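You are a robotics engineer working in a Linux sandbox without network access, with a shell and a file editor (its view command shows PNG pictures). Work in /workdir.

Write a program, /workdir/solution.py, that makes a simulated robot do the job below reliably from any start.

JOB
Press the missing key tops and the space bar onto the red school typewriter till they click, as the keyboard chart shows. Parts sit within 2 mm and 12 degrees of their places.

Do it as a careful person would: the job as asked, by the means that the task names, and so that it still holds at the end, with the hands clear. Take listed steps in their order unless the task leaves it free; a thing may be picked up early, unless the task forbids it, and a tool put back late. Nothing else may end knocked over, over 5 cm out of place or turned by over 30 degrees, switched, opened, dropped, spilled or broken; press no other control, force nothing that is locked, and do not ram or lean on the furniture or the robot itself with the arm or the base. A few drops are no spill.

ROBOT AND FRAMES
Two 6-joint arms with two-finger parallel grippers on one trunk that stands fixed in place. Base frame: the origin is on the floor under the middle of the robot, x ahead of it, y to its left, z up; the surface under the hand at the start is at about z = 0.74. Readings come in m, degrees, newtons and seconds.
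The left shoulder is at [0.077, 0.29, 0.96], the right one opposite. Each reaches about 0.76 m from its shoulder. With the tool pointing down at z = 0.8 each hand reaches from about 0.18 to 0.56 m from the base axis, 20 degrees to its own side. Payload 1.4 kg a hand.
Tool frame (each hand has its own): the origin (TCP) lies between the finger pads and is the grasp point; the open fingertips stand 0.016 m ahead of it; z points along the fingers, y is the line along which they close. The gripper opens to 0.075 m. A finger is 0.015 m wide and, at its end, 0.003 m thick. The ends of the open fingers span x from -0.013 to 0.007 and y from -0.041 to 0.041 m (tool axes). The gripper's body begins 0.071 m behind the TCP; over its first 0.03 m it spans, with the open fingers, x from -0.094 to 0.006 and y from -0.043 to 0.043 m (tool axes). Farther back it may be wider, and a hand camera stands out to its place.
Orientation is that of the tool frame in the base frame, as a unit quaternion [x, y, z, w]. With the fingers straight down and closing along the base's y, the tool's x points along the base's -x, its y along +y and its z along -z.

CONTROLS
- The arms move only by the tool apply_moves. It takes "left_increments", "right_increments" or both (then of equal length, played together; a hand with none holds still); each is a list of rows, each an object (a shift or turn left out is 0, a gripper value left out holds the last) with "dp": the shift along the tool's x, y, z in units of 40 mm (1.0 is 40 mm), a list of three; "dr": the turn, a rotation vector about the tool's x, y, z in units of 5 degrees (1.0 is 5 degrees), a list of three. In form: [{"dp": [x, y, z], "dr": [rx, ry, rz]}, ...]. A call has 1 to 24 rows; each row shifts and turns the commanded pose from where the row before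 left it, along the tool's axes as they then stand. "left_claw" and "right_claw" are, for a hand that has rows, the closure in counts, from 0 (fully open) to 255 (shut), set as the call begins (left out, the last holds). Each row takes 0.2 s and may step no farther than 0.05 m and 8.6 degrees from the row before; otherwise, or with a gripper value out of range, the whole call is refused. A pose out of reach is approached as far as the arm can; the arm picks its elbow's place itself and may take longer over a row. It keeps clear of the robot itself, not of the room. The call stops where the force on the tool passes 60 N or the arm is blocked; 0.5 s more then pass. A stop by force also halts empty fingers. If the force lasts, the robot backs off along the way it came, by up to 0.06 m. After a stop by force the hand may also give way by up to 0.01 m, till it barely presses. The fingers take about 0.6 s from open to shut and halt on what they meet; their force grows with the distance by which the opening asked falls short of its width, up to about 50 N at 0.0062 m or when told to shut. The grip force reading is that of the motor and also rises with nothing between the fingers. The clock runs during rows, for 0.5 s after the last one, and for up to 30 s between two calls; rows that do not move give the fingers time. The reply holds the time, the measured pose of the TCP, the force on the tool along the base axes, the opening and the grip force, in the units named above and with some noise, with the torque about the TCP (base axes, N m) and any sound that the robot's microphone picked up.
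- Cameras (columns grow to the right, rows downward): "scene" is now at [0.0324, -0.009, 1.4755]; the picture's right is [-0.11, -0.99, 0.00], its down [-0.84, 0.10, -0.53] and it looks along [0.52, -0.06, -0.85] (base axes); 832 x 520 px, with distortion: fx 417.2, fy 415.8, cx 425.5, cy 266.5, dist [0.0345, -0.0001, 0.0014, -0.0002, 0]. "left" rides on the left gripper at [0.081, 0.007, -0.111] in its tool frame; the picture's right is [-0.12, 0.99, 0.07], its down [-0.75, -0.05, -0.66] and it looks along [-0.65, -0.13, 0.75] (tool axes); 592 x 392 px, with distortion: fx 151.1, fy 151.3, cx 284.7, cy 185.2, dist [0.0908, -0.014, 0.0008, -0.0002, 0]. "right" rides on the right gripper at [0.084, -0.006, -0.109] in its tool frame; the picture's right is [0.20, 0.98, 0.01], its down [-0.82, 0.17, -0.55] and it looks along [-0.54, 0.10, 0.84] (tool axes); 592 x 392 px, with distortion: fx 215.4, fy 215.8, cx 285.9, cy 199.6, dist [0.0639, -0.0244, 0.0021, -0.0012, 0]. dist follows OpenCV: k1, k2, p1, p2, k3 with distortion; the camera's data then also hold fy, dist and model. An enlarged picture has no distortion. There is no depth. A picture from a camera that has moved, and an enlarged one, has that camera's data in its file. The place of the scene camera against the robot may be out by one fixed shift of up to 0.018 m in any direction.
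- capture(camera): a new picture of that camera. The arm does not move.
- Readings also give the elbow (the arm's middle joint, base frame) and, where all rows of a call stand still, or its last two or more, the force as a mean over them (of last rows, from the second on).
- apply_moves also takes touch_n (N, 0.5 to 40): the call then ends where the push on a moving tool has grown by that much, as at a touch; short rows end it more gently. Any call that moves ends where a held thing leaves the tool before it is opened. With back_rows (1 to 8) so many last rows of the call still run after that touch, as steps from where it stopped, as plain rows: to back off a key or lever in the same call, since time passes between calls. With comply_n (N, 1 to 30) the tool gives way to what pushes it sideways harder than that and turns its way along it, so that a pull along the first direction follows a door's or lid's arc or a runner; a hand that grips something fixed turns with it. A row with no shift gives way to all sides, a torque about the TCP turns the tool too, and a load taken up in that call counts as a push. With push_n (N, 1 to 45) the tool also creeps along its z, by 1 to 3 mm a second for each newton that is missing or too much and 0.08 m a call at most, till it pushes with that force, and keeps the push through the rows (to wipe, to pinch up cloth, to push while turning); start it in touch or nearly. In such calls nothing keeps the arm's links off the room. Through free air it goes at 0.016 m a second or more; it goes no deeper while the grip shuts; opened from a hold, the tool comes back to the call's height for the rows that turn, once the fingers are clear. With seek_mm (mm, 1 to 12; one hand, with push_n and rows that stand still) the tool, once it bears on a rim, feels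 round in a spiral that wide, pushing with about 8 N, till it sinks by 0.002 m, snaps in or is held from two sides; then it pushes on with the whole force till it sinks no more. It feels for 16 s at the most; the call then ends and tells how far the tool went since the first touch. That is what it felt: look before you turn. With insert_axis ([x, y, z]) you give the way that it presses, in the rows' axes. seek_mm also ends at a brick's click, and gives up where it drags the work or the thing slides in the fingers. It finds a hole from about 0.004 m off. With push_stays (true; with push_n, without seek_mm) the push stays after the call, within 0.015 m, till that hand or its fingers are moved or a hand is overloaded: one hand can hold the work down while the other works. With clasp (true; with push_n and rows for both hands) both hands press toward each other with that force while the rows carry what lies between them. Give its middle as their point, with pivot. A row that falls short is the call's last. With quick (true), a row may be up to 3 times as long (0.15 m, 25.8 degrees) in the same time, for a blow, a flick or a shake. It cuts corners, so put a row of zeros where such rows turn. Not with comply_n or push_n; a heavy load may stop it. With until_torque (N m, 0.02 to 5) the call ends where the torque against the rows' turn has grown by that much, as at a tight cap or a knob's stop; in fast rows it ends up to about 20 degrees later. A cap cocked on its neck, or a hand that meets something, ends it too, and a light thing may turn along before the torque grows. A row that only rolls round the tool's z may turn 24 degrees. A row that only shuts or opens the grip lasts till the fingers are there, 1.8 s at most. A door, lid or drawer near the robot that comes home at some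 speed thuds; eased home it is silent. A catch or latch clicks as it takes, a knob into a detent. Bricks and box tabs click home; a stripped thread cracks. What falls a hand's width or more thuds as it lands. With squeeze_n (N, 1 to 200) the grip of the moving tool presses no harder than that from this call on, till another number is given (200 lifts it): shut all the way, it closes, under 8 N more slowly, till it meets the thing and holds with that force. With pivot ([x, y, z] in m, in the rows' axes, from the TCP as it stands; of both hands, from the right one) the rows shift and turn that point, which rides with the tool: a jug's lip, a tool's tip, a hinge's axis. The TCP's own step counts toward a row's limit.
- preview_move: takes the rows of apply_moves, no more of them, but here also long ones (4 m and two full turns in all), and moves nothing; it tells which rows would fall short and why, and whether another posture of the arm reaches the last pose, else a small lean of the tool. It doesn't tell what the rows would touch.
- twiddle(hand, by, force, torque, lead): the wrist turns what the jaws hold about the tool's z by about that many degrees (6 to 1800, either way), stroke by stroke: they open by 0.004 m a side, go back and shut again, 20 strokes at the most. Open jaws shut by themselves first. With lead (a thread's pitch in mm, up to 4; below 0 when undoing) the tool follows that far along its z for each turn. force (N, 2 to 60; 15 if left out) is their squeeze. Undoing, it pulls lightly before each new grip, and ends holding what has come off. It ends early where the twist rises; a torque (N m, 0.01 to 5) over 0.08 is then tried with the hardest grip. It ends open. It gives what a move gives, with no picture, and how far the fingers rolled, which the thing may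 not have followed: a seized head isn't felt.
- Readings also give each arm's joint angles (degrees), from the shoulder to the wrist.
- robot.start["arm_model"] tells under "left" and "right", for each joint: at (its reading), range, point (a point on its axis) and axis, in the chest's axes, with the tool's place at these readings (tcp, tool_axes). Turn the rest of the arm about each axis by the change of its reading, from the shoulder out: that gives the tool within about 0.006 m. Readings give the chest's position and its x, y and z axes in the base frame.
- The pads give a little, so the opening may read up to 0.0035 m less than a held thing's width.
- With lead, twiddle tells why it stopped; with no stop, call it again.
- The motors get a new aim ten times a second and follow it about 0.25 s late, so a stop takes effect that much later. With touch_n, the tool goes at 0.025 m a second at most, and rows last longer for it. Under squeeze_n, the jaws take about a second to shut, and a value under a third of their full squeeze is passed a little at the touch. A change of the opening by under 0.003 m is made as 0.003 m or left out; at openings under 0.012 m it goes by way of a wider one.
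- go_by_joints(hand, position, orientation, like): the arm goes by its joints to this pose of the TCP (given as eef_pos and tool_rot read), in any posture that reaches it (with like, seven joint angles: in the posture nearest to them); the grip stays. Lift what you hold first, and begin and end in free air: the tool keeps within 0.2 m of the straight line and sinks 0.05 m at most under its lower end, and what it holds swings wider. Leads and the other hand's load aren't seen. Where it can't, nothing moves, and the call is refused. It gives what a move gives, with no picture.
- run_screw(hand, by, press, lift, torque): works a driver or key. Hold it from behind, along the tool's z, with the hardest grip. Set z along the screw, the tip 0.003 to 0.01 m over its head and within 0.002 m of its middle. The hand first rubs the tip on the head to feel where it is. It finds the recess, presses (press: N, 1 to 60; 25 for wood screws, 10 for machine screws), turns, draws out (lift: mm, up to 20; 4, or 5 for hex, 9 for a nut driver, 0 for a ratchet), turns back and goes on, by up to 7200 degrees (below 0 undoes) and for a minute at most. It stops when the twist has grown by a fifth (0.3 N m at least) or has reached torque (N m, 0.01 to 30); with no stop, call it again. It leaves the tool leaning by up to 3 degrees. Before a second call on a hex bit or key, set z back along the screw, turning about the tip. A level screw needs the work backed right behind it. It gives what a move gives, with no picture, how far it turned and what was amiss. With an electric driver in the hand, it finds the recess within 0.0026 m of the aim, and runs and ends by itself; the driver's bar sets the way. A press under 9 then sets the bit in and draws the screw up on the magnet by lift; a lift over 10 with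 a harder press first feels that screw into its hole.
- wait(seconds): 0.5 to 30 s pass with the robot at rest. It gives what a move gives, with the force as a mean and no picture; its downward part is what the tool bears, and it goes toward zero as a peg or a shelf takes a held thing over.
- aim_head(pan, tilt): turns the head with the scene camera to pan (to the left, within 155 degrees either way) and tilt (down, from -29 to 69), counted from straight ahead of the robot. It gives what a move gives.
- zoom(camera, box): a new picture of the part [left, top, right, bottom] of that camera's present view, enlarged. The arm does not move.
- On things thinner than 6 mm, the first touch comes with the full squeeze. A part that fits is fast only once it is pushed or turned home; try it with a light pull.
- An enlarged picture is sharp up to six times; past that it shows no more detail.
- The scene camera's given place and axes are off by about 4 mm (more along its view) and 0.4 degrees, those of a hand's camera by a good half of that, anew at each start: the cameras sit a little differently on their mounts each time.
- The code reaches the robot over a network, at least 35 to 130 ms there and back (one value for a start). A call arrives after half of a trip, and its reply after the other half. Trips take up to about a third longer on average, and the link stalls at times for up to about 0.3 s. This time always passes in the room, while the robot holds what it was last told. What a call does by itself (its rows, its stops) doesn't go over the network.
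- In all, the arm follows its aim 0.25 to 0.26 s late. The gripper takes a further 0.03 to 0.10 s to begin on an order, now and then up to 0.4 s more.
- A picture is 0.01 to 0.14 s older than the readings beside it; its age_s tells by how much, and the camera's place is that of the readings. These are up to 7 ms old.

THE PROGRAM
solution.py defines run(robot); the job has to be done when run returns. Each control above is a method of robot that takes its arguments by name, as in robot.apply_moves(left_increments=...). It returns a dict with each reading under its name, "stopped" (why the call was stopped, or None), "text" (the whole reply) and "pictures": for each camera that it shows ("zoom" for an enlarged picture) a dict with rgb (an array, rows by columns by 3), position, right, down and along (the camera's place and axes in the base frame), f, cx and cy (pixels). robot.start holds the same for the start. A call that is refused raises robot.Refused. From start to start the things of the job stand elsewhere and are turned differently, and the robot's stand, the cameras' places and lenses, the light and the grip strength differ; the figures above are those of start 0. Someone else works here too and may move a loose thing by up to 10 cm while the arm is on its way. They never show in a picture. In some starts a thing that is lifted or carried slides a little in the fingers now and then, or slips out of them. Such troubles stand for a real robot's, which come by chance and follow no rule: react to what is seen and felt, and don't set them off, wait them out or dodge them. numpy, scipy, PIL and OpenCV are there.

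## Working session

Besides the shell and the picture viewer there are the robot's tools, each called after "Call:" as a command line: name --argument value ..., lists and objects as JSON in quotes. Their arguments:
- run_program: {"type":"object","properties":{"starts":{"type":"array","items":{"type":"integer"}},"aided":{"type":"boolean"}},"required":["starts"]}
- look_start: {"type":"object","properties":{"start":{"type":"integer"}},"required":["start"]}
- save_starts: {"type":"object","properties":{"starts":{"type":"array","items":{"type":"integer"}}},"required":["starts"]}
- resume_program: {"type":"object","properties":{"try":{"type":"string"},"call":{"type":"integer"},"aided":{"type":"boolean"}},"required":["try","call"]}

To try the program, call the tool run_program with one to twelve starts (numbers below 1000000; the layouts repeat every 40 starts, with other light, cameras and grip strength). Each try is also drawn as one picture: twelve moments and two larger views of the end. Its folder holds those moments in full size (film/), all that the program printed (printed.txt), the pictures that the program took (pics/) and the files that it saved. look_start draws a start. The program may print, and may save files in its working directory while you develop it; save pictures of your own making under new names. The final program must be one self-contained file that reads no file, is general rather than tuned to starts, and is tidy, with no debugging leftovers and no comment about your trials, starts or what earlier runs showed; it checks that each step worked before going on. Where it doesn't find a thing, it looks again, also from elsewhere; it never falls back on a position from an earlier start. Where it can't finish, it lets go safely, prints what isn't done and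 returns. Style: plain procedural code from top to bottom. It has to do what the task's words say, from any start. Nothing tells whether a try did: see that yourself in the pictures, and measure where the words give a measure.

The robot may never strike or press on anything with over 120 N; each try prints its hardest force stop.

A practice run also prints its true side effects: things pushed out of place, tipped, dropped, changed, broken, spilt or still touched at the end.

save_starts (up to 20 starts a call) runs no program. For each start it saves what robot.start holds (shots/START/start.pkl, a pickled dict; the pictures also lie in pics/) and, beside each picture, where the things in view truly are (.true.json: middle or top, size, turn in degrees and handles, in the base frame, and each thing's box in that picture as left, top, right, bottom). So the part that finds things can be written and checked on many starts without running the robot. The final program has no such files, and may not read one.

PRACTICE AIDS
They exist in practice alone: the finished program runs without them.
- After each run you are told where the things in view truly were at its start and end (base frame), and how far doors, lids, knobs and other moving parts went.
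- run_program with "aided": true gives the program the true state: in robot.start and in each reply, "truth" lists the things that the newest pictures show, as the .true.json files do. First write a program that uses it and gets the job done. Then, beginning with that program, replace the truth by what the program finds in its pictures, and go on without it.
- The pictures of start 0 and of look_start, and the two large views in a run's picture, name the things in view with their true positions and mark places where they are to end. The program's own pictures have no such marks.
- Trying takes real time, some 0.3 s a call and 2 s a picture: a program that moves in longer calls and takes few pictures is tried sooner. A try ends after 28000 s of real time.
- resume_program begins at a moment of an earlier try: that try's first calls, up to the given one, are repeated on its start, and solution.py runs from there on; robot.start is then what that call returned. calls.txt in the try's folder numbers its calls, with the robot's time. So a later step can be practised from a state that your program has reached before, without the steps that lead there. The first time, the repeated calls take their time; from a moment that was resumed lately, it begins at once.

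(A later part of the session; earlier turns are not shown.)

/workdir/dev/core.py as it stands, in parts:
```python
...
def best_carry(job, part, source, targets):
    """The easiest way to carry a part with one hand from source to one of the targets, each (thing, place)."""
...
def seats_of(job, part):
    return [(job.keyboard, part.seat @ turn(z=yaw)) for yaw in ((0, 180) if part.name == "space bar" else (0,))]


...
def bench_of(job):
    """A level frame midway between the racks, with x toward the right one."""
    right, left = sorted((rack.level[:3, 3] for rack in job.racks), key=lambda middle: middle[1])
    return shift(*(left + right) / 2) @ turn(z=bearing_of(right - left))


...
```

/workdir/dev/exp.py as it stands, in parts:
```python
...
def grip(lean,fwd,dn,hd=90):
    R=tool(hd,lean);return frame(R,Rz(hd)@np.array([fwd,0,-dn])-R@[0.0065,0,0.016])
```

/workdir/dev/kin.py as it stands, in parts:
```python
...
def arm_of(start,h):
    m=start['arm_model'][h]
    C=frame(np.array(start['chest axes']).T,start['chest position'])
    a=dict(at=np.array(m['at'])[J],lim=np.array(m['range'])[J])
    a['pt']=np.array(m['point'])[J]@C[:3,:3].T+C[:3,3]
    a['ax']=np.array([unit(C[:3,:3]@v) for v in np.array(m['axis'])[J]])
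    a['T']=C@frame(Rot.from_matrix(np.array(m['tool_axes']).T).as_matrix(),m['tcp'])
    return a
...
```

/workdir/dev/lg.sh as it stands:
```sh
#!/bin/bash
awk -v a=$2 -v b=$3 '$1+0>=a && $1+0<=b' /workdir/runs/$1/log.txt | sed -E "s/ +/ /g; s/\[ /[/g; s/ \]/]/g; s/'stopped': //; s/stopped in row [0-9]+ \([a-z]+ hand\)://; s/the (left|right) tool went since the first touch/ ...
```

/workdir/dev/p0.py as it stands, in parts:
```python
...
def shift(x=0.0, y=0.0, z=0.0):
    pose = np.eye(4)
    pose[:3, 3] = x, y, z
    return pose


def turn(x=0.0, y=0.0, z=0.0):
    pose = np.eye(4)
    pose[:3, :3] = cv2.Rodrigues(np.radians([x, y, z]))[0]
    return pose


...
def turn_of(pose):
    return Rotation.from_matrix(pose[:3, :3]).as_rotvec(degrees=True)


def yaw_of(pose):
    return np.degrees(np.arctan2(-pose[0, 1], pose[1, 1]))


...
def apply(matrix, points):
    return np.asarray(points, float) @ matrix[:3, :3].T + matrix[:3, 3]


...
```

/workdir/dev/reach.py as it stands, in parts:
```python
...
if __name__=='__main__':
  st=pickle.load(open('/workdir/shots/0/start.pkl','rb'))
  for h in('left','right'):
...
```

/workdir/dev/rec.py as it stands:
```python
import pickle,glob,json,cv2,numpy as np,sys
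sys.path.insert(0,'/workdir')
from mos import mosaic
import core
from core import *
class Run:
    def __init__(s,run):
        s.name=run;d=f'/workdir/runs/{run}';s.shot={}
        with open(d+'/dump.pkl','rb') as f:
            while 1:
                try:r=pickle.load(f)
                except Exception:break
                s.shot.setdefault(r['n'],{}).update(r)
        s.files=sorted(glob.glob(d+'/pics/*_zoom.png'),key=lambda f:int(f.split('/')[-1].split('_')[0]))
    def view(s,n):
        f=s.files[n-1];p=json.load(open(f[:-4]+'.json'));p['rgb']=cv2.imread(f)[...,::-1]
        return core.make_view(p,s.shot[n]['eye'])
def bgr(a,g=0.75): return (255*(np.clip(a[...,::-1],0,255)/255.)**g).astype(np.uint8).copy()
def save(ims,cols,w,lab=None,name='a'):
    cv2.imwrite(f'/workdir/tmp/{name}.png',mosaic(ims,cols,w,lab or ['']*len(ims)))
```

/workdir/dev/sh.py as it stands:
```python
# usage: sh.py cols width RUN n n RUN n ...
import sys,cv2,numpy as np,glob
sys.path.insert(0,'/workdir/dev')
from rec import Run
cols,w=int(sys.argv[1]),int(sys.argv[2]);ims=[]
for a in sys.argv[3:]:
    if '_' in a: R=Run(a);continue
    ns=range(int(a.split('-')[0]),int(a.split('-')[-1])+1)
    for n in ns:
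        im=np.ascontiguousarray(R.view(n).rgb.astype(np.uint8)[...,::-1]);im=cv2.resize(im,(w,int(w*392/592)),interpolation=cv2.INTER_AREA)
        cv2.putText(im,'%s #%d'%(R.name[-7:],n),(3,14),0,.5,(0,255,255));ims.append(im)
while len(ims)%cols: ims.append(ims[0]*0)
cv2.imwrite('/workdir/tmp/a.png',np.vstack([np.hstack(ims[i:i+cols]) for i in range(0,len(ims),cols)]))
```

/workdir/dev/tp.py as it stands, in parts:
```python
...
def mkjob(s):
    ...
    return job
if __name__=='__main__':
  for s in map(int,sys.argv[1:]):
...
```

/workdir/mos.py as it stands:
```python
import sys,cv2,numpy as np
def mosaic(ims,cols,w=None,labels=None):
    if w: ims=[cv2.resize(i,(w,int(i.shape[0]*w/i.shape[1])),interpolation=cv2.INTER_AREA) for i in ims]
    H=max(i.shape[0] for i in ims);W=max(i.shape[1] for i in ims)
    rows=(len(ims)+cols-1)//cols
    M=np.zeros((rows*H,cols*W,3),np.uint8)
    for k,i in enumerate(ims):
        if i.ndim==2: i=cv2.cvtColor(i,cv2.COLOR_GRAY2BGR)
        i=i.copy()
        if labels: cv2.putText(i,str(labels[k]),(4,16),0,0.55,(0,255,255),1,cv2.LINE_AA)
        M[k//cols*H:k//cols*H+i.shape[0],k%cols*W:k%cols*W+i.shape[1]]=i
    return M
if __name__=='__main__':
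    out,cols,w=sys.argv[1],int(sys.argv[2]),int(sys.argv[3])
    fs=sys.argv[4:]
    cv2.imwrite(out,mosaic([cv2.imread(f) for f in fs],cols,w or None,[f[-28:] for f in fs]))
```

```bash
cd /workdir/dev && cat > t12.py <<'E'
from rec import *
import re
S=pickle.load(open('/workdir/shots/0/start.pkl','rb'))
def fk(hand,q):
    m=S['arm_model'][hand];T=shift(*1000*np.array(S['chest position']));ax=[];pt=[]
    for a0,p,a,qq in zip(m['at'],m['point'],m['axis'],q):
        p=1000*np.array(p);a=np.array(a)
        ax.append(T[:3,:3]@a);pt.append(apply(T,p));T=T@shift(*p)@turn(*a*(qq-a0))@shift(*-p)
    E=shift(*1000*np.array(m['tcp']));E[:3,:3]=np.array(m['tool_axes']).T;T=T@E
    ax=np.array(ax);pt=np.array(pt);J=np.vstack([np.cross(ax,T[:3,3]-pt).T/1000,ax.T])
    return T,J
def ik(hand,T):
    q=np.array(S['arm_model'][hand]['at'])
    for _ in range(200):
        P,J=fk(hand,q);e=np.r_[(T[:3,3]-P[:3,3])/1000,np.radians(turn_of(T@inv(P)))]
        q=q+0.3*np.degrees(np.linalg.pinv(J)@e)
    return q
if __name__=='__main__':
  A=[];B=[]
  for d in sorted(glob.glob('/workdir/runs/023*')):
    R=Run(d.split('/')[-1]);t=open(d+'/log.txt').read()
    for m in re.finditer(r'dragged \[(.*?)\] \[(.*?)\] \S+ \[(.*?)\] \[(.*?)\].*?#(\d+)',t,re.S):
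        dp,dr,F,M=[np.array(x.replace(',',' ').split(),float) for x in m.groups()[:4]];s=R.shot[int(m[5])];T=shift(z=-50)@s['tool']
        q=ik(s['hand'],T);qc=ik(s['hand'],T@inv(shift(*dp)@turn(*dr)));_,J=fk(s['hand'],q)
        A.append(np.radians(q-qc));B.append(J.T@np.r_[F,M]);print(R.name[4:],(q-qc)[[0,1,3,4,5,6]],B[-1][[0,1,3,4,5,6]])
  A=np.array(A);B=np.array(B);print((A*B).sum(0)/((A*A).sum(0)+1e-12))
E
python3 t12.py; cd ..; dev/lg.sh 023_start2008 160 218 200 | grep -v " align"; dev/lg.sh 023_start2008 972 1000 200
```

```text
start16 [ 0.15  0.25  0.13  0.54 -2.72 -0.14] [-0.1   0.1  -1.   -0.82 -0.23  0.11]
start2008 [-0.71  0.19 -0.08 -7.94 10.38 -3.86] [-4.13 -0.72 -3.24 -1.9   1.72 -0.67]
start2008 [-0.2   0.12 -0.19 -0.52  0.81  0.24] [-0.57 -0.24 -0.66 -0.4   0.21  0.01]
start21 [-1.19  0.85 -0.75 -8.79 10.39 -4.92] [-7.68  2.26 -2.98 -2.61  2.74 -0.86]
start21 [-0.06  0.05  0.07 -0.91  0.2  -0.02] [-0.56 -0.9  -1.37 -0.71  0.12 -0.04]
start24 [-0.25  0.41  0.07 -0.89  2.68 -1.32] [-1.93 -0.39 -1.45 -0.75  0.59 -0.32]
start27 [-0.69  0.84 -0.29 -4.02  2.06 -2.05] [-2.63 -1.51 -2.78 -1.64  0.87 -0.28]
start27 [-0.43  0.47  0.25 -3.25  1.8  -3.62] [-2.01  0.5  -0.31 -0.34  0.7  -0.7 ]
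start27 [-0.32  0.39 -0.48 -0.58  0.5  -0.34] [-0.07 -0.36 -0.92 -0.52 -0.03 -0.03]
start3 [ 0.15  0.56 -0.4  -3.3  -3.5  -1.65] [ 1.81 -1.11 -2.99 -1.52 -0.62 -0.16]
start30 [-0.73  0.63 -0.4  -5.61  6.45 -2.89] [-3.13 -1.59 -3.78 -2.1   1.11 -0.51]
start34 [-0.42 -0.34 -0.2   4.72  3.61 -2.85] [-3.21 -0.59  1.59  1.53  0.76 -0.59]
start37 [ 0.09 -0.54  1.79 -2.46 -3.25 -0.67] [ 0.77  0.22 -0.64 -0.84 -0.39  0.1 ]
[313.02 -20.24   0.    59.36  17.45  11.81  10.05]
 162.9 held #85 13.7 15.6 0 [0. 0. 0.]
 164.3 lower 0 [0.14 0.58 3.16] [0.03 0.04 0.03] [0.1, -0.8, 1.6] #86 (16, 16, 0, 0, 0.11) [-0.3, 0.1, 0.1]
 166.0 released [-2.1, -0.3, 0.4] 18.6 0.0
 169.0 approach 22 #87 (18, 18, 0, 0, 0.17) [1.9, -1.1, 0.4]
 174.5 ! {" touch"}
 174.5 pushed [-0.36 1.29 4.1] [0.52 0.76 -0.15] [-3.0, -0.7, 3.6] 20 #90 (19, 19, 0, 0, 0.1) [-0.9, -0.5, -0.3]
 183.6 ! {" touch"}
 183.6 pushed [-0.61 1.85 3.95] [0.78 0.81 0.15] [-1.7, -0.7, 7.1] 30 #94 (19, 19, 0, 0, 0.1) [-0.9, -0.1, -1.1]
 194.4 ! {" touch"}
 194.4 pushed [0.27 -0.05 3.82] [0.53 0.4 -0.07] [-1.7, -1.4, 11.1] 40 #99 (19, 19, 0, 0, 0.1) [-0.5, -1.1, -2.1]
 196.3 SEATED bar False 1 #100 (19, 19, 0, 0, 0.11) [2.0, -0.8, 3.3]
 196.3 PART space bar right 35.0 90.0 15.0 [8. -124.6] 13.06
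 197.5 approach 22 #101 (19, 19, 0, 0, 0.1) [0.7, 1.9, -1.1]
 203.1 ! {" touch"}
 203.1 pushed [0.98 1.07 4.13] [0.12 0.31 -0.25] [-2.3, -2.4, 1.5] 20 #104 (19, 19, 0, 0, 0.1) [-0.9, -0.1, -0.7]
 209.4 ! {" touch"}
 209.4 pushed [1.01 -1.19 3.8] [0.1 1.16 -0.31] [-1.3, -1.5, 11.8] 30 #106 (19, 19, 0, 0, 0.1) [-0.3, -0.6, -2.0]
 215.6 ! {" touch"}
 215.6 pushed [-0.69 0.22 3.8] [0.16 0.72 -0.37] [-0.8, -0.9, 11.2] 40 #108 (19, 19, 0, 0, 0.1) [-0.3, -0.5, -2.1]
 217.3 SEATED bar False 1 #109 (16, 17, 0, 0, 0.2) [2.5, -1.5, 3.1]
 217.3 PART space bar right 35.0 90.0 15.0 [8. -124.6] 13.5
 973.6 approach 45 #460 (32, 32, 0, 0, 0.07) [0.4, 0.3, 0.5]
 973.6 held #461 13.7 8.6 0.76 [-0.18 0.08 0.]
 975.6 align 16 [-0.31 2.47 -0.31] [-0.21 0.09 0.13] #462 (29, 29, 0, 0, 0.07) [0.0, -0.4, 0.1] m1 a0
 977.1 align 8.5 [1.15 0.15 -0.47] [0.19 0.01 -0.11] #463 (29, 29, 0, 0, 0.07) [-0.5, -0.2, -0.4] m1 a0
 978.7 align 8.5 [0.94 -0.86 -0.08] [0.16 -0.09 0.12] #464 (29, 29, 0, 0, 0.07) [-0.5, 0.2, 0.2] m1 a1
 980.2 align 8.5 [0.55 -0.1 0.52] [0.29 -0.09 0.12] #465 (29, 29, 0, 0, 0.06) [-0.6, 0.0, -0.0] m1 a2
 980.2 held #466 13.7 9.4 0.77 [-0.36 0.33 0.]
 981.8 lower 0 [1.04 0.05 4.92] [-0.12 -0.05 0.05] [-1.4, 0.8, 3.3] #467 (28, 28, 0, 0, 0.07) [-1.1, 0.6, -0.8]
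 982.9 ! {'heard': 'snap'}
 982.9 lower 0 [0.11 0.19 0.11] [-0.21 0.13 0.] [-0.7, 0.0, 2.2] #468 (28, 28, 0, 0, 0.06) [-0.3, -0.0, 0.5]
 984.6 released [-1.9, -0.3, 6.9] 14.8 0.1
 986.4 ! {'heard': 'pop, pop'}
 987.8 ! {'heard': 'snap'}
 987.8 approach 22 #469 (31, 33, 0, 0, 0.07) [1.6, 0.0, 0.3]
 987.8 sits #469 0.98 [-0.09 -0.96 0.]
 989.5 align 5 [-1.25 1.02 -0.11] [-0.06 0.1 0.07] #470 (29, 31, 0, 0, 0.07) [0.9, -0.7, -0.2] m1 a0
 992.2 ! {" touch"}
 992.2 pushed [-1.02 1.7 -0.45] [0.56 0.63 -0.03] [-4.9, 2.9, 3.3] 20 #471 (27, 27, 0, 0, 0.07) [-1.9, 0.3, -0.8]
 993.9 SEATED S True 0.98 [-0.08 -0.07 0.] #472 (32, 33, 0, 0, 0.07) [2.0, 0.5, 2.1]
```

```bash
cd /workdir; dev/lg.sh 023_start34 786 830 260 | head -14; dev/lg.sh 022_start24 1187 1208 260 | tail -6; grep -l "left the\|leaves\|slip" runs/*/log.txt; for s in 3 14 27 37; do grep -B3 -A1 -E "passe[sd]|blocked|over 60" runs/023_start$s/log.txt | head -8 | cut -c1-220; done
```

```text
 786.9 SEATED D True 0.97 [-0.1 -0.05 0.] #319 (22, 23, 0, 0, 0.09) [-0.3, 0.4, 2.9]
 786.9 PART S left 35.0 -90.0 10.0 [-61.91 -86.35] 29.63
 791.5 approach 35 #320 (7, 8, 73, 73, 0.15) [-1.8, 2.1, 3.5]
 791.5 on peg 0.98 [-0.61 -0.05 0.]
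 793.4 align 9 [-1.78 -1.22 1.15] [0.01 0.02 -0.08] #321 (7, 8, 67, 68, 0.15) [0.9, 0.6, -0.8] m1 a0
 795.0 align 0 [0.12 -0.33 0.28] [0.02 0.04 -0.09] #322 (7, 8, 66, 66, 0.14) [0.3, 0.3, -0.8] m1 a0
 797.8 gripped 12.6 12.54 9.5 [2.18 0.25 12.62] [-0.01 -0.03 -0.1] #323 (7, 8, 67, 67, 0.15) [-0.5, -0.1, 0.1]
 804.2 ! {' the held thing left the tool; '}
 804.2 SETBACK the hand did not get there
 805.3 approach 45 #324 (19, 19, 0, 0, 0.12) [0.1, 2.4, 0.1]
 805.3 opening 0.0
 805.3 SETBACK it slipped from the fingers
 807.8 PART A right 35.0 0.0 28.0 [-80.04 -86.35] 30.0
 814.4 approach 35 #325 (8, 8, 90, 90, 0.06) [-4.7, -0.2, 3.2]
1200.9 ! {' the held thing left the tool; '}
1200.9 SETBACK the hand did not get there
1205.4 approach 45 #713 (21, 23, 0, 0, 0.21) [-2.7, 3.2, 2.7]
1205.4 opening 0.0
1205.4 SETBACK it slipped from the fingers
1207.7 PART A right 35.0 0.0 40.0 [111.05 -106.2] 47.53
runs/017_start10/log.txt
runs/022_start24/log.txt
runs/023_start34/log.txt
 323.4  align 0 [-1.4  -1.21  3.81] [-0.33  0.28  0.45] #161 (11, 12, 0, 0, 0.23) [1.6, -0.9, -3.2] m1 a2
 324.8  align 0 [-1.51 -1.34  3.85] [-0.31  0.39  0.56] #162 (14, 15, 0, 0, 0.2) [0.5, 0.4, -1.0] m1 a3
 326.3  align 0 [-1.59 -1.5   4.08] [-0.08 -0.28  0.41] #163 (14, 15, 0, 0, 0.2) [2.9, -1.6, -2.5] m1 a4
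 327.8   ! {'stopped': 'stopped in row 4 (left hand): the force on the tool passed its limit at 70 N (the readings are from after the stop); '}
 327.8   LOST #164 (1, 1, 0, 0, 21.88) None
--
 384.8  align 0 [-0.22 -0.24  3.82] [ 0.06 -0.42  0.33] #185 (16, 18, 0, 0, 0.1) [0.3, -0.1, -1.3] m1 a4
 386.3  align 0 [-0.24 -0.18  3.79] [ 0.12 -0.43  0.21] #186 (16, 18, 0, 0, 0.1) [2.3, -1.2, -2.1] m1 a5
 144.2  align 0 [-0.28 -0.47  3.86] [-0.22  0.41  0.41] #61 (8, 9, 0, 0, 0.24) [1.9, -0.7, -3.5] m1 a2
 145.8  align 0 [-0.37 -0.33  3.85] [-0.05  0.05  0.38] #62 (12, 13, 0, 0, 0.21) [0.3, -0.5, -1.0] m1 a3
 147.3  align 0 [-0.44 -0.51  3.89] [ 0.02 -0.16  0.32] #63 (12, 13, 0, 0, 0.21) [2.4, -1.0, -1.8] m1 a4
 149.0   ! {'stopped': 'stopped in row 4 (left hand): the force on the tool passed its limit at 67 N (the readings are from after the stop); '}
 149.0   LOST #64 (1, 1, 0, 0, 21.87) None
--
 159.1  align 0 [ 0.31 -0.99  3.61] [ 0.09 -0.06  0.55] #69 (12, 13, 0, 0, 0.22) [1.8, -1.0, -3.4] m1 a2
 160.7  align 0 [ 0.27 -1.03  3.63] [-0.04 -0.24  0.26] #70 (12, 13, 0, 0, 0.21) [0.5, -0.3, -0.8] m1 a3
 142.2  align 0 [1.46 0.09 4.75] [ 0.31 -0.76  0.22] #69 (11, 13, 0, 0, 0.23) [0.2, 0.1, -1.3] m1 a2
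 143.7  align 0 [1.43 0.34 4.58] [ 0.54 -0.4   0.03] #70 (11, 12, 0, 0, 0.23) [0.7, -1.7, -4.9] m1 a3
 145.2  align 0 [1.37 0.15 4.57] [ 0.09 -0.33 -0.23] #71 (11, 13, 0, 0, 0.22) [0.0, -0.1, -0.7] m1 a4
 147.0   ! {'stopped': 'stopped in row 4 (left hand): the force on the tool passed its limit at 63 N (the readings are from after the stop); '}
 147.0   LOST #72 (1, 1, 0, 0, 21.9) None
 197.4  pushed [-0.33 -0.89  1.37] [-1.07  5.15  1.6 ] [-1.2, -0.5, 6.6] 30 #121 (7, 7, 0, 0, 0.15) [-13.1, 1.4, -1.5]
 200.8  align 5 [ 0.54 -2.14  2.69] [ 0.44 -0.96  0.19] #122 (17, 17, 0, 0, 0.12) [-0.5, 2.0, 0.6] m1 a0
 202.4  align 5 [-0.24  0.49 -1.39] [-0.12 -0.13  0.06] #123 (16, 16, 0, 0, 0.11) [1.5, 0.8, 0.0] m1 a1
 206.5   ! {'stopped': 'stopped in row 15 (left hand): the force on the tool passed its limit at 63 N (the readings are from after the stop); '}
 206.5   LOST #124 (0, 0, 0, 0, inf) None
```

```bash
cd /workdir; python3 dev/sh.py 3 560 023_start2008 85 86 87 90 100 472; cd dev; python3 - <<'E'
from rec import *
R=Run('023_start2008')
for n in (76,77,80,81,84,85,86,87,90,94,99,100,140,472):
    T=R.shot[n].get('truth') or [];print(n,[(t['centre'],t['yaw'],t.get('foot_top_z'),t.get('size'),{k:v for k,v in t.items() if k not in ('name','centre','yaw','foot_top_z','size','box')}) for t in T if 'space' in t['name']],[(t['centre'],t['yaw']) for t in T if 'typew' in t['name']])
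E
cd ..; dev/lg.sh 023_start2008 131 166 200; grep -h -A3 "released" runs/023_start{21,30,34,27,3,14,16}/log.txt | head -0; for s in 21 30 34 27 3 14 16 37; do awk '/PART space bar/{f=1} f&&/(PART|lower|pushed|heard)/{print} /SEATED/{if(f)exit}' runs/023_start$s/log.txt | sed -E "s/ +/ /g" | cut -c1-100; done
```

```text
76 [([0.551, -0.359, 0.769], -102.0, [0.764, 0.774], [0.12, 0.014, 0.01], {'tilt': 0})] [([0.604, -0.081, 0.821], -105.0)]
77 [([0.551, -0.359, 0.769], -102.0, [0.764, 0.774], [0.12, 0.014, 0.01], {'tilt': 0})] [([0.604, -0.081, 0.821], -105.0)]
80 [([0.483, -0.078, 0.84], -106.0, [0.831, 0.849], [0.12, 0.014, 0.01], {'tilt': 4})] [([0.604, -0.081, 0.821], -105.0)]
81 [([0.483, -0.078, 0.84], -106.0, [0.831, 0.849], [0.12, 0.014, 0.01], {'tilt': 4})] [([0.604, -0.081, 0.821], -105.0)]
84 [([0.486, -0.068, 0.791], -104.0, [0.786, 0.797], [0.12, 0.014, 0.01], {'tilt': 1})] [([0.604, -0.081, 0.821], -105.0)]
85 [([0.486, -0.068, 0.791], -104.0, [0.786, 0.797], [0.12, 0.014, 0.01], {'tilt': 1})] [([0.604, -0.081, 0.821], -105.0)]
86 [([0.486, -0.068, 0.787], -104.0, [0.781, 0.792], [0.12, 0.014, 0.01], {'tilt': 1})] [([0.604, -0.081, 0.821], -105.0)]
87 [([0.486, -0.068, 0.786], -104.0, [0.781, 0.792], [0.12, 0.014, 0.01], {'tilt': 0})] [([0.604, -0.081, 0.821], -105.0)]
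90 [([0.486, -0.068, 0.786], -104.0, [0.781, 0.792], [0.12, 0.014, 0.01], {'tilt': 4})] [([0.604, -0.081, 0.821], -105.0)]
94 [([0.486, -0.068, 0.786], -104.0, [0.781, 0.792], [0.12, 0.014, 0.01], {'tilt': 3})] [([0.604, -0.081, 0.821], -105.0)]
99 [([0.486, -0.068, 0.786], -104.0, [0.781, 0.792], [0.12, 0.014, 0.01], {'tilt': 0})] [([0.604, -0.081, 0.821], -105.0)]
100 [([0.486, -0.068, 0.786], -104.0, [0.781, 0.792], [0.12, 0.014, 0.01], {'tilt': 0})] [([0.604, -0.081, 0.821], -105.0)]
140 [([0.491, -0.067, 0.783], -108.0, [0.775, 0.792], [0.12, 0.014, 0.01], {'tilt': 33})] [([0.604, -0.081, 0.821], -105.0)]
472 [([0.486, -0.066, 0.783], -105.0, [0.778, 0.788], [0.12, 0.014, 0.01], {'tilt': 0})] [([0.604, -0.081, 0.821], -105.0)]
 131.7 slid [467.6 -341.76 767.69] -96.73 #68 (14, 14, 59, 59, 0.05) [3.8, -2.5, -0.6] ([0.604, -0.081, 0.821], -105.0)
 131.7 PART space bar right 21.93 90.0 15.0 [8. -124.6] 11.59
 135.7 approach 35 #69 (13, 14, 33, 33, 0.17) [9.8, 6.0, 11.3]
 137.4 align 9 [-0.89 0.91 2.63] [-0.16 -0.5 0.06] #70 (12, 14, 35, 36, 0.17) [0.2, -1.1, -1.9] m1 a0
 138.9 align 0 [0.67 -0.54 -0.89] [0.15 0. -0.06] #71 (12, 14, 20, 27, 0.17) [-1.4, 1.6, -0.1] m1 a0
 140.4 align 0 [0.76 2.14 0.72] [-0.01 -0.04 -0.13] #72 (12, 14, 22, 27, 0.18) [-0.6, -1.3, -0.0] m1 a1
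 141.9 align 0 [0.12 -2.93 -1.38] [-0.36 -0.1 -0.07] #73 (12, 14, 22, 26, 0.18) [-0.3, 1.3, -0.1] m1 a2
 143.4 align 0 [-0.66 1.05 3.24] [0.01 0.38 0.24] #74 (9, 14, 27, 27, 0.2) [1.0, -1.2, -0.1] m1 a3
 144.9 align 0 [-0.67 -0.6 -2.22] [-0.04 0.01 0.24] #75 (14, 14, 23, 29, 0.15) [-0.0, 1.5, 0.7] m1 a4
 146.4 align 0 [0.34 1.96 1.95] [0.2 0.06 -0.38] #76 (10, 14, 30, 30, 0.2) [-0.4, -1.5, -1.2] m1 a5
 147.9 align 0 [-0.19 -2.17 -3.28] [0.01 -0.09 0.1] #77 (12, 14, 21, 27, 0.16) [-0.4, 2.0, 1.4] m1 a6
 149.5 align 0 [-0.05 1.34 0.85] [-0.1 -0.03 0.] #78 (9, 14, 25, 25, 0.21) [0.9, -2.3, -1.3] m1 a7
 152.2 gripped 14.1 14.35 7.3 [2.72 1.27 14.15] [0.11 -0.02 -0.05] #79 (9, 14, 29, 30, 0.2) [-0.4, 0.5, 0.6]
 157.7 approach 45 #80 (20, 20, 0, 0, 0.12) [-14.3, -2.0, -8.0]
 157.7 held #81 13.7 15.3 0 [0. 0. 0.]
 159.9 align 16 [6.63 -0.49 0.18] [0.24 -0.43 -0.71] #82 (17, 17, 0, 0, 0.11) [-6.6, 2.1, -1.7] m1 a0
 161.4 align 16 [-0.3 0.27 0.15] [0.09 0.07 -0.07] #83 (18, 18, 0, 0, 0.1) [0.6, 0.0, 0.5] m1 a1
 162.9 align 8.5 [0.31 -0.01 -0.59] [0.03 0.03 -0.] #84 (16, 16, 0, 0, 0.12) [-1.0, 0.3, -0.2] m1 a0
 162.9 held #85 13.7 15.6 0 [0. 0. 0.]
 164.3 lower 0 [0.14 0.58 3.16] [0.03 0.04 0.03] [0.1, -0.8, 1.6] #86 (16, 16, 0, 0, 0.11) [-0.3, 0.1, 0.1]
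 166.0 released [-2.1, -0.3, 0.4] 18.6 0.0
 132.8 PART space bar right 19.02 -90.0 0.0 [ 8. -124.6] 8.54
 152.6 lower 0 [-0.91 0.37 3.03] [-0.28 0.32 0.13] [-3.5, -1.3, -0.4] #68 (11, 11, 0, 0, 0.25) [0.6,
 163.1 ! {'stopped': "stopped in row 11 (right hand): touch", 'heard': 'snap'}
 163.1 pushed [-1.11 -0.97 -0.28] [-0.72 1.84 -0.11] [-3.3, -1.1, 1.2] 20 #72 (13, 13, 0, 0, 0.23) [
 95.5 PART space bar right 12.6 90.0 35.0 [ 8. -124.6] 12.05
 103.3 PART space bar right 8.52 90.0 35.0 [ 8. -124.6] 12.28
 128.6 lower 0 [-0.27 0.45 3.19] [ 0.25 0.36 -0.02] [0.2, 0.1, -0.1] #65 (17, 17, 0, 0, 0.09) [0.1, 
 139.9 pushed [-0.83 -0.14 0.98] [-0.73 2.24 -0.2 ] [-0.4, -2.7, 4.5] 20 #69 (16, 16, 0, 0, 0.09) [-
 148.2 pushed [ 1.02 -0.46 1. ] [-1.37 3.07 -0.97] [2.4, -0.3, 7.3] 30 #72 (15, 15, 0, 0, 0.08) [-3.
 157.1 ! {'stopped': "stopped in row 12 (right hand): touch", 'heard': 'snap'}
 157.1 pushed [-0. 1.64 -0.16] [-1.41 4.72 -1.29] [-2.5, -4.8, 10.5] 40 #75 (12, 12, 0, 0, 0.09) [-3
 77.8 PART space bar right 35.0 90.0 10.0 [ 8. -124.6] 13.89
 86.8 PART space bar right 35.0 90.0 10.0 [ 8. -124.6] 14.15
 108.2 lower 0 [-0.27 -0.08 3.58] [ 0.16 -0.4 0.19] [-3.2, -1.0, -0.2] #43 (12, 12, 0, 0, 0.21) [-0.
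 109.2 lower 0 [0.4 0.1 1.39] [-0.16 -0.16 0.1 ] [2.4, 2.1, 2.1] #44 (12, 12, 0, 0, 0.21) [-0.5, 1.1
 118.5 pushed [-0.03 -1.33 0.7 ] [-0.5 -0.13 0.27] [-0.6, -1.2, 5.0] 20 #47 (14, 14, 0, 0, 0.21) [-0
 124.8 pushed [ 0.41 -0.48 0.53] [-0.72 -0.45 -0.04] [-1.6, -2.2, 6.9] 30 #49 (14, 14, 0, 0, 0.21) [
 132.9 ! {'stopped': "stopped in row 10 (right hand): touch", 'heard': 'snap'}
 132.9 pushed [ 0.37 -0.39 -0.61] [-0.92 -1.15 0.27] [-0.2, -1.3, 13.3] 40 #52 (14, 14, 0, 0, 0.2) [
 189.8 PART space bar right 18.83 90.0 35.0 [ 8. -124.6] 14.83
 211.6 lower 0 [-0.19 -0.38 3.58] [-0. 0.12 0.09] [-2.4, -2.0, -0.1] #98 (18, 18, 0, 0, 0.08) [-0.8,
 212.4 lower 0 [-1.04 -0.11 2.14] [-0.23 0.2 0.06] [-1.8, -1.8, 0.7] #99 (16, 16, 0, 0, 0.08) [0.1, 
 222.7 pushed [-1.61 -1.11 1.35] [0.15 0.52 0.01] [-4.5, -3.5, 1.8] 20 #103 (18, 18, 0, 0, 0.08) [-0
 230.2 pushed [-0.03 -0.32 1.13] [-0.02 0.44 0.04] [-5.8, -5.3, 5.7] 30 #106 (18, 18, 0, 0, 0.09) [0
 236.4 pushed [0.75 0.33 1. ] [0.49 0.81 0.04] [-6.0, -3.8, 10.9] 40 #108 (18, 18, 0, 0, 0.08) [0.4,
 70.1 PART space bar right 16.36 90.0 35.0 [ 8. -124.6] 10.37
 78.2 PART space bar right 25.09 90.0 35.0 [ 8. -124.6] 10.71
 105.9 lower 0 [0.09 0.15 3.73] [-0.24 0.27 0.04] [1.8, 3.7, 0.5] #58 (17, 18, 0, 0, 0.11) [-1.1, 0.
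 106.7 lower 0 [-1.33 0.39 2.74] [ 0.46 -0.07 0.05] [-4.2, -2.8, 1.7] #59 (19, 20, 0, 0, 0.11) [1.7,
 110.5 PART space bar left 35.0 90.0 10.0 [ 8. -124.6] 11.57
 125.5 ! {'stopped': "stopped in row 8 (left hand): touch", 'heard': 'snap'}
 125.5 pushed [-0.22 0.37 -0.72] [-0.08 0.16 0.13] [-0.9, 0.0, 4.7] 20 #63 (13, 13, 0, 0, 0.15) [0.2
 42.2 PART space bar right 22.09 90.0 35.0 [ 8. -124.6] 6.24
 46.0 PART space bar right 15.14 90.0 35.0 [ 8. -124.6] 6.44
 73.9 lower 0 [-1.21 -0.03 4. ] [-0.03 0.15 -0.07] [-1.5, -4.5, 0.6] #39 (19, 19, 0, 0, 0.1) [0.7, -
 75.1 lower 0 [-0.7 0.46 1.28] [ 0.08 0.09 -0.04] [1.2, 3.9, 2.2] #40 (17, 18, 0, 0, 0.1) [0.5, -0.7
 78.6 PART space bar left 35.0 90.0 10.0 [ 8. -124.6] 7.19
 94.1 ! {'stopped': "stopped in row 9 (left hand): touch", 'heard': 'snap'}
 94.1 pushed [ 1.63 0.71 -0.99] [-0.02 0.05 0.01] [1.3, -0.3, 5.5] 20 #44 (16, 16, 0, 0, 0.13) [-0.1
 79.7 PART space bar right 28.46 90.0 35.0 [ 8. -124.6] 11.96
 88.2 PART space bar right 28.46 90.0 35.0 [ 8. -124.6] 12.31
 115.1 lower 0 [-0.25 -0.37 3.04] [-0.04 -0.18 -0.05] [-0.9, -0.6, 0.0] #64 (17, 18, 0, 0, 0.11) [0.
 118.5 PART space bar left 35.0 90.0 10.0 [ 8. -124.6] 13.01
 132.0 ! {'stopped': "stopped in row 10 (left hand): touch", 'heard': 'snap'}
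 132.0 pushed [ 1.6 1.02 -0.96] [ 0.18 -0.6 -0.01] [-1.6, 1.4, 3.0] 20 #67 (13, 13, 0, 0, 0.15) [-0.
 104.0 PART space bar right 34.27 90.0 30.0 [ 8. -124.6] 19.98
 112.3 PART space bar right 35.0 90.0 30.0 [ 8. -124.6] 20.34
 136.0 lower 0 [0.14 0.92 3.76] [0.12 0.07 0.03] [-0.7, -0.1, 1.8] #95 (20, 20, 0, 0, 0.09) [0.5, 0.
 136.9 lower 0 [-1.09 0.37 2.07] [-0.06 0.05 -0.09] [-1.8, -0.8, 1.9] #96 (20, 20, 0, 0, 0.09) [0.2,
 145.6 pushed [ 0.81 -0.28 1. ] [-0.39 0.87 0.34] [1.6, 1.1, 4.3] 20 #99 (20, 20, 0, 0, 0.09) [-2.6,
 154.3 pushed [-55.87 3.34 -11.55] [ 0.9 12.82 0.63] [-6.4, -3.5, 24.8] 30 #102 (0, 0, 0, 0, inf) No
 160.3 PART space bar right 35.0 90.0 25.0 [ 8. -124.6] 21.4
 171.4 PART space bar left 23.14 90.0 35.0 [ 8. -124.6] 22.08
 179.7 PART space bar left 23.45 90.0 35.0 [ 8. -124.6] 22.3
 189.5 pushed [ 0.94 -0.33 1.2 ] [-0.97 1.63 -0.34] [0.6, -3.2, 4.7] 20 #118 (15, 15, 0, 0, 0.1) [-2
 197.4 pushed [-0.33 -0.89 1.37] [-1.07 5.15 1.6 ] [-1.2, -0.5, 6.6] 30 #121 (7, 7, 0, 0, 0.15) [-13
 206.5 pushed [-38.35 23.03 -15.11] [ 4.38 10.64 2.92] [-4.3, 2.5, 5.9] 40 #124 (0, 0, 0, 0, inf) No
```

View /workdir/tmp/a.png

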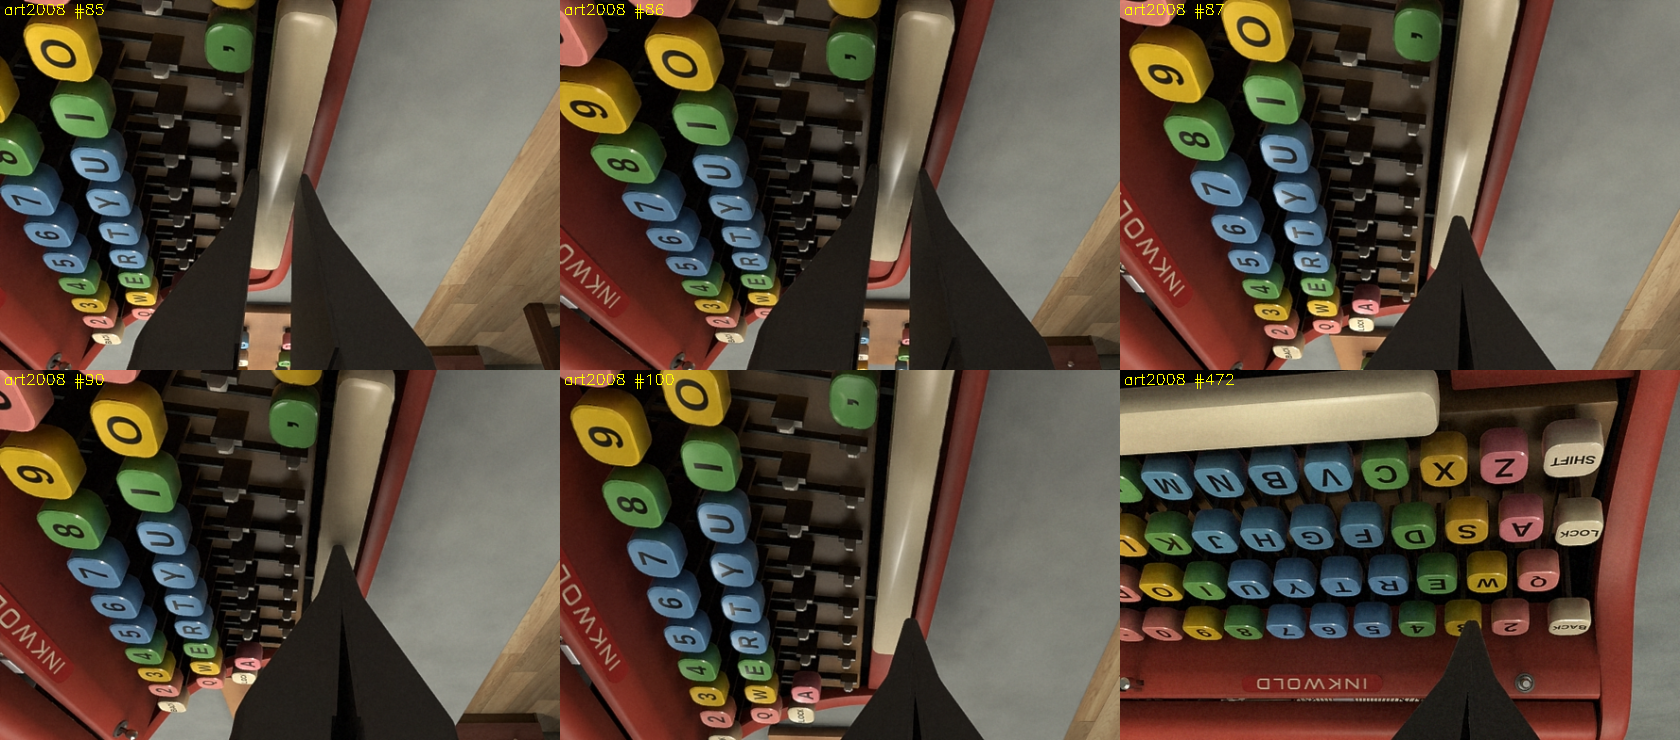

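```bash
cd /workdir/dev && cat > t13.py <<'E'
from tp import *
def desc(job):
    cs=[(p.name,best_carry(job,p,(p.on,p.place),seats_of(job,p))) for p in job.parts]
    lean=lambda c:np.degrees(np.arcsin(-c.grip[2,0]))
    return 'hi%d side%d '%(sum(lean(c)>33 for n,c in cs[1:]),sum(abs(yaw_of(c.grip)-90)%360>5 for n,c in cs[1:]))+' '.join('%s%d'%(n[:2],c.room) for n,c in cs if c.room<14)
for s in range(40):
    try: job=mkjob(s)
    except Exception as e: print(s,'?');continue
    bench=bench_of(job);P=job.keyboard.level;out='%2d b%3d,%3d P%3d,%4d,%4d | %-40s'%(s,*bench[:2,3],*P[:2,3],yaw_of(P)+90,desc(job)[:40])
    for d,lo in ((540,30),(490,10)):
        goal = bench @ shift(0, np.clip(d - norm(bench[:2, 3]), lo, 110));goal[1, 3] = np.clip(goal[1, 3], -30, 10)
        job.keyboard.level=goal;out+=' | %d %-22s'%(goal[0,3],desc(job)[:22])
    print(out)
E
python3 t13.py; cat top.py | head -40
```

```text
 0 b417,-18 P537, -37,   3 | hi1 side0                                | 527 hi0 side0              | 489 hi0 side0             
 1 b360,-113 P445,-122,   4 | hi1 side2                                | 470 hi0 side0 M1           | 470 hi0 side0 M1          
 2 b450, -4 P575,  31,  18 | hi2 side0                                | 539 hi0 side0              | 489 hi0 side0             
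 3 b377, 56 P583,  52, 265 | hi12 side10 sp-39 SH-35 M-16 B-28 C-47 X | 487 hi0 side1              | 485 hi0 side1             
 4 b392,-104 P527, -79, -10 | hi0 side1 A4                             | 501 hi0 side1 A4           | 475 hi0 side1 A4          
 5 b424,-18 P544, -13,  -2 | hi0 side0                                | 534 hi0 side0              | 489 hi0 side0             
 6 b359, 11 P498,  33,  15 | hi0 side3                                | 469 hi0 side3              | 469 hi0 side3             
 7 b366, 13 P483,  31, -15 | hi1 side3                                | 476 hi0 side3              | 476 hi0 side3             
 8 b520,-84 P666, -88, -15 | hi14 side0 sp11 L-21 K-13 G9 A-10        | 550 hi2 side1 sp13 N3 K-17 | 530 hi2 side2 sp13 N-5 K-1
 9 b434,-92 P564, -89,  -4 | hi2 side0 L10                            | 530 hi1 side0              | 480 hi0 side3 K-14 G3     
10 b495, 83 P606,  53,  -5 | hi7 side0 X0 F11 A-31                    | 533 hi2 side0 sp9          | 505 hi0 side1 sp2 B-20    
11 b385,-46 P507, -41, -25 | hi0 side2                                | 495 hi0 side2              | 486 hi0 side2             
12 b498, 40 P601,  27,   8 | hi3 side0                                | 538 hi2 side1              | 508 hi0 side2             
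13 b456,-46 P552, -25, -16 | hi1 side0                                | 537 hi2 side0              | 487 hi0 side1             
14 b429, 73 P458,  35, -90 | hi7 side7 sp9 B4 C-16 X-27 F3 A3         | 533 hi1 side0              | 483 hi1 side0             
15 b498,  4 P628,  -7, -13 | hi8 side2 X2 A-27                        | 539 hi1 side0              | 508 hi0 side0             
16 b488, 43 P690,  64, -90 | hi16 side11 sp-145 SH-91 M-61 N7 B-97 V- | 538 hi0 side0 sp11         | 498 hi0 side1 sp11        
17 ?
18 b453,-87 P559, -72,   4 | hi3 side1 L0                             | 531 hi3 side0              | 481 hi4 side1 K-42        
19 b385,-92 P685,  -8, 159 | hi12 side18 sp-170 SH-234 M-188 N-192 B- | 494 hi0 side3              | 477 hi0 side3             
20 b519,-82 P659, -94,  -5 | hi9 side0 sp11 N-2 L-48 K-36 G-1         | 548 hi3 side0 sp11 K10     | 529 hi1 side0 sp11 N0 K-8 
21 b505,-60 P631, -53,  15 | hi7 side5 sp5 N-6 L-52 K-39 G-1          | 536 hi2 side1 sp5          | 515 hi2 side1 sp5         
22 b397, 47 P529,  37, -16 | hi3 side2                                | 507 hi0 side0              | 487 hi0 side0             
23 b518,-82 P659, -79, -15 | hi11 side0 sp-7 L-6 K1 A-9               | 548 hi2 side1 sp-7 K-6 G-8 | 528 hi2 side4 sp-7 Z0 K-14
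24 b534, 78 P648, 129,  -9 | hi9 side5 sp-53 M-24 B-50 C-59 X-87 J-41 | 564 hi2 side1 sp-49 B-9    | 544 hi2 side1 sp-50 B-9 C1
25 b431,-101 P591, -90, -23 | hi3 side1                                | 526 hi2 side1 K4           | 477 hi1 side4 K-22 G-1    
26 b408, 32 P500,  53,  13 | hi0 side0                                | 518 hi0 side0              | 488 hi0 side0             
27 b490,-23 P668,   1, -89 | hi17 side15 sp-88 SH-26 M-78 N10 B-107 V | 539 hi0 side0              | 500 hi0 side1             
28 b505,-75 P643, -62,   3 | hi8 side0 sp-9 N3 L-42 K-29 G8           | 535 hi3 side1 sp-9         | 515 hi2 side1 sp-9 K10 G12
29 b515,-101 P654, -85,  -6 | hi9 side0 N7 L-34 K-23 G7                | 544 hi3 side0 N0 K-21 S0   | 525 hi3 side1 N-16 SH12 L7
30 b507, 58 P637, 102,  24 | hi11 side0 sp-41 L0 A5                   | 537 hi1 side1 sp8          | 517 hi0 side2 sp8         
31 b399,-16 P537, -17,  -2 | hi0 side1                                | 508 hi0 side1              | 489 hi0 side1             
32 b502,-54 P620, -35,  17 | hi6 side4 sp-25 N13 L-35 K-21            | 536 hi3 side0 sp-25        | 512 hi1 side1 sp-25 K0    
33 b338,-20 P608,  33, 193 | hi12 side18 sp-108 SH-151 M-128 N-99 B-1 | 447 hi0 side8              | 447 hi0 side8             
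34 b451, 50 P513,  58,  64 | hi3 side9 Z11                            | 537 hi2 side0              | 487 hi3 side1             
35 b366,-24 P510,   9,   6 | hi0 side3                                | 476 hi0 side3              | 476 hi0 side3             
36 b371,-43 P485, -61, -14 | hi0 side5                                | 480 hi0 side5              | 480 hi0 side5             
37 b431,-23 P653, -27, 269 | hi17 side14 sp-65 SH-4 M-51 N11 B-84 V-2 | 539 hi0 side0              | 489 hi0 side0             
38 b384,-49 P527, -50, -10 | hi0 side1                                | 494 hi0 side1              | 486 hi0 side1             
39 b514, 21 P553,   8,  11 | hi1 side0                                | 544 hi1 side0              | 524 hi0 side0             
import sys,json,cv2,numpy as np,pickle
ims=[]
for s in sys.argv[1:]:
    st=pickle.load(open(f'/workdir/shots/{s}/start.pkl','rb'));p=st['pictures']['scene']
    x,y=np.meshgrid(np.linspace(1.15,.15,330),np.linspace(.75,-.75,495),indexing='ij')
    d=np.dstack([x,y,x*0+.742])-p['position'];z=d@p['along'];u=(d@p['right'])/z*p['f']+p['cx'];v=(d@p['down'])/z*p['f']+p['cy']
    im=cv2.remap(np.ascontiguousarray(p['rgb'][...,::-1]),u.astype('f'),v.astype('f'),1);im=(255*(im/255)**.7).astype(np.uint8);cv2.putText(im,s+str(np.round(p['position'],1)),(5,15),0,.5,(0,255,255));ims.append(im)
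cv2.imwrite('/workdir/tmp/a.png',np.vstack([np.hstack(ims[i:i+3]) for i in range(0,len(ims),3)]))
```

```bash
cd /workdir/dev && ls ../runs | head -40 | tr '\n' ' '; python3 - <<'E'
from rec import *
ims=[];lab=[]
for s in (19,33,17):
    for c in ('scene','left','right'):
        ims.append(bgr(cv2.imread(glob.glob('/workdir/shots/%d/pics/*%s.png'%(s,c))[0])[...,::-1]));lab.append('%d %s'%(s,c))
save(ims,3,600,lab)
for s in (19,33,17):
    for f in glob.glob('/workdir/shots/%d/pics/*.true.json'%s):
        print(s,f[-16:],[(t['name'],t['centre'],t['yaw'],t.get('handles')) for t in json.load(open(f))['things'] if 'letter' not in t['name'] and 'shift' not in t['name']])
E
```

```text
002_start1 005_start0 006_start0 007_start0 008_start0 009_start0 010_start0 011_start0 012_start0 013_start0 014_start0 014_start5 014_start6 015_start0 016_start0 016_start5 017_start1 017_start10 017_start11 017_start2 017_start3 017_start4 017_start40 017_start45 017_start6 017_start7 017_start8 017_start9 018_start1 018_start10 018_start2 018_start4 018_start40 018_start45 018_start6 018_start8 019_start10034 019_start1007 019_start11014 019_start12029 19 _scene.true.json [('red school typewriter', [0.685, -0.008, 0.818], 69.0, None), ('space bar', [0.421, -0.38, 0.765], 89.0, None)]
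19 _right.true.json [('red school typewriter', [0.685, -0.008, 0.818], 69.0, None), ('space bar', [0.421, -0.38, 0.765], 89.0, None)]
19 0_left.true.json [('red school typewriter', [0.685, -0.008, 0.818], 69.0, None), ('space bar', [0.421, -0.38, 0.765], 89.0, None)]
33 _scene.true.json [('red school typewriter', [0.608, 0.033, 0.809], 103.0, None), ('space bar', [0.428, -0.315, 0.756], -89.0, None)]
33 _right.true.json [('red school typewriter', [0.608, 0.033, 0.809], 103.0, None), ('space bar', [0.428, -0.315, 0.756], -89.0, None)]
33 0_left.true.json [('red school typewriter', [0.608, 0.033, 0.809], 103.0, None), ('space bar', [0.428, -0.315, 0.756], -89.0, None)]
17 _scene.true.json [('red school typewriter', [0.369, 0.444, 0.808], 34.0, None), ('space bar', [0.5, 0.144, 0.756], 130.0, None), ('key top rack', [0.039, 0.497, 0.745], -52.0, None), ('key top rack', [0.46, 0.09, 0.745], -37.0, None)]
17 _right.true.json [('red school typewriter', [0.369, 0.444, 0.808], 34.0, None), ('space bar', [0.5, 0.144, 0.756], 130.0, None), ('key top rack', [0.039, 0.497, 0.745], -52.0, None), ('key top rack', [0.46, 0.09, 0.745], -37.0, None)]
17 0_left.true.json [('red school typewriter', [0.369, 0.444, 0.808], 34.0, None), ('space bar', [0.5, 0.144, 0.756], 130.0, None), ('key top rack', [0.039, 0.497, 0.745], -52.0, None), ('key top rack', [0.46, 0.09, 0.745], -37.0, None)]
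```

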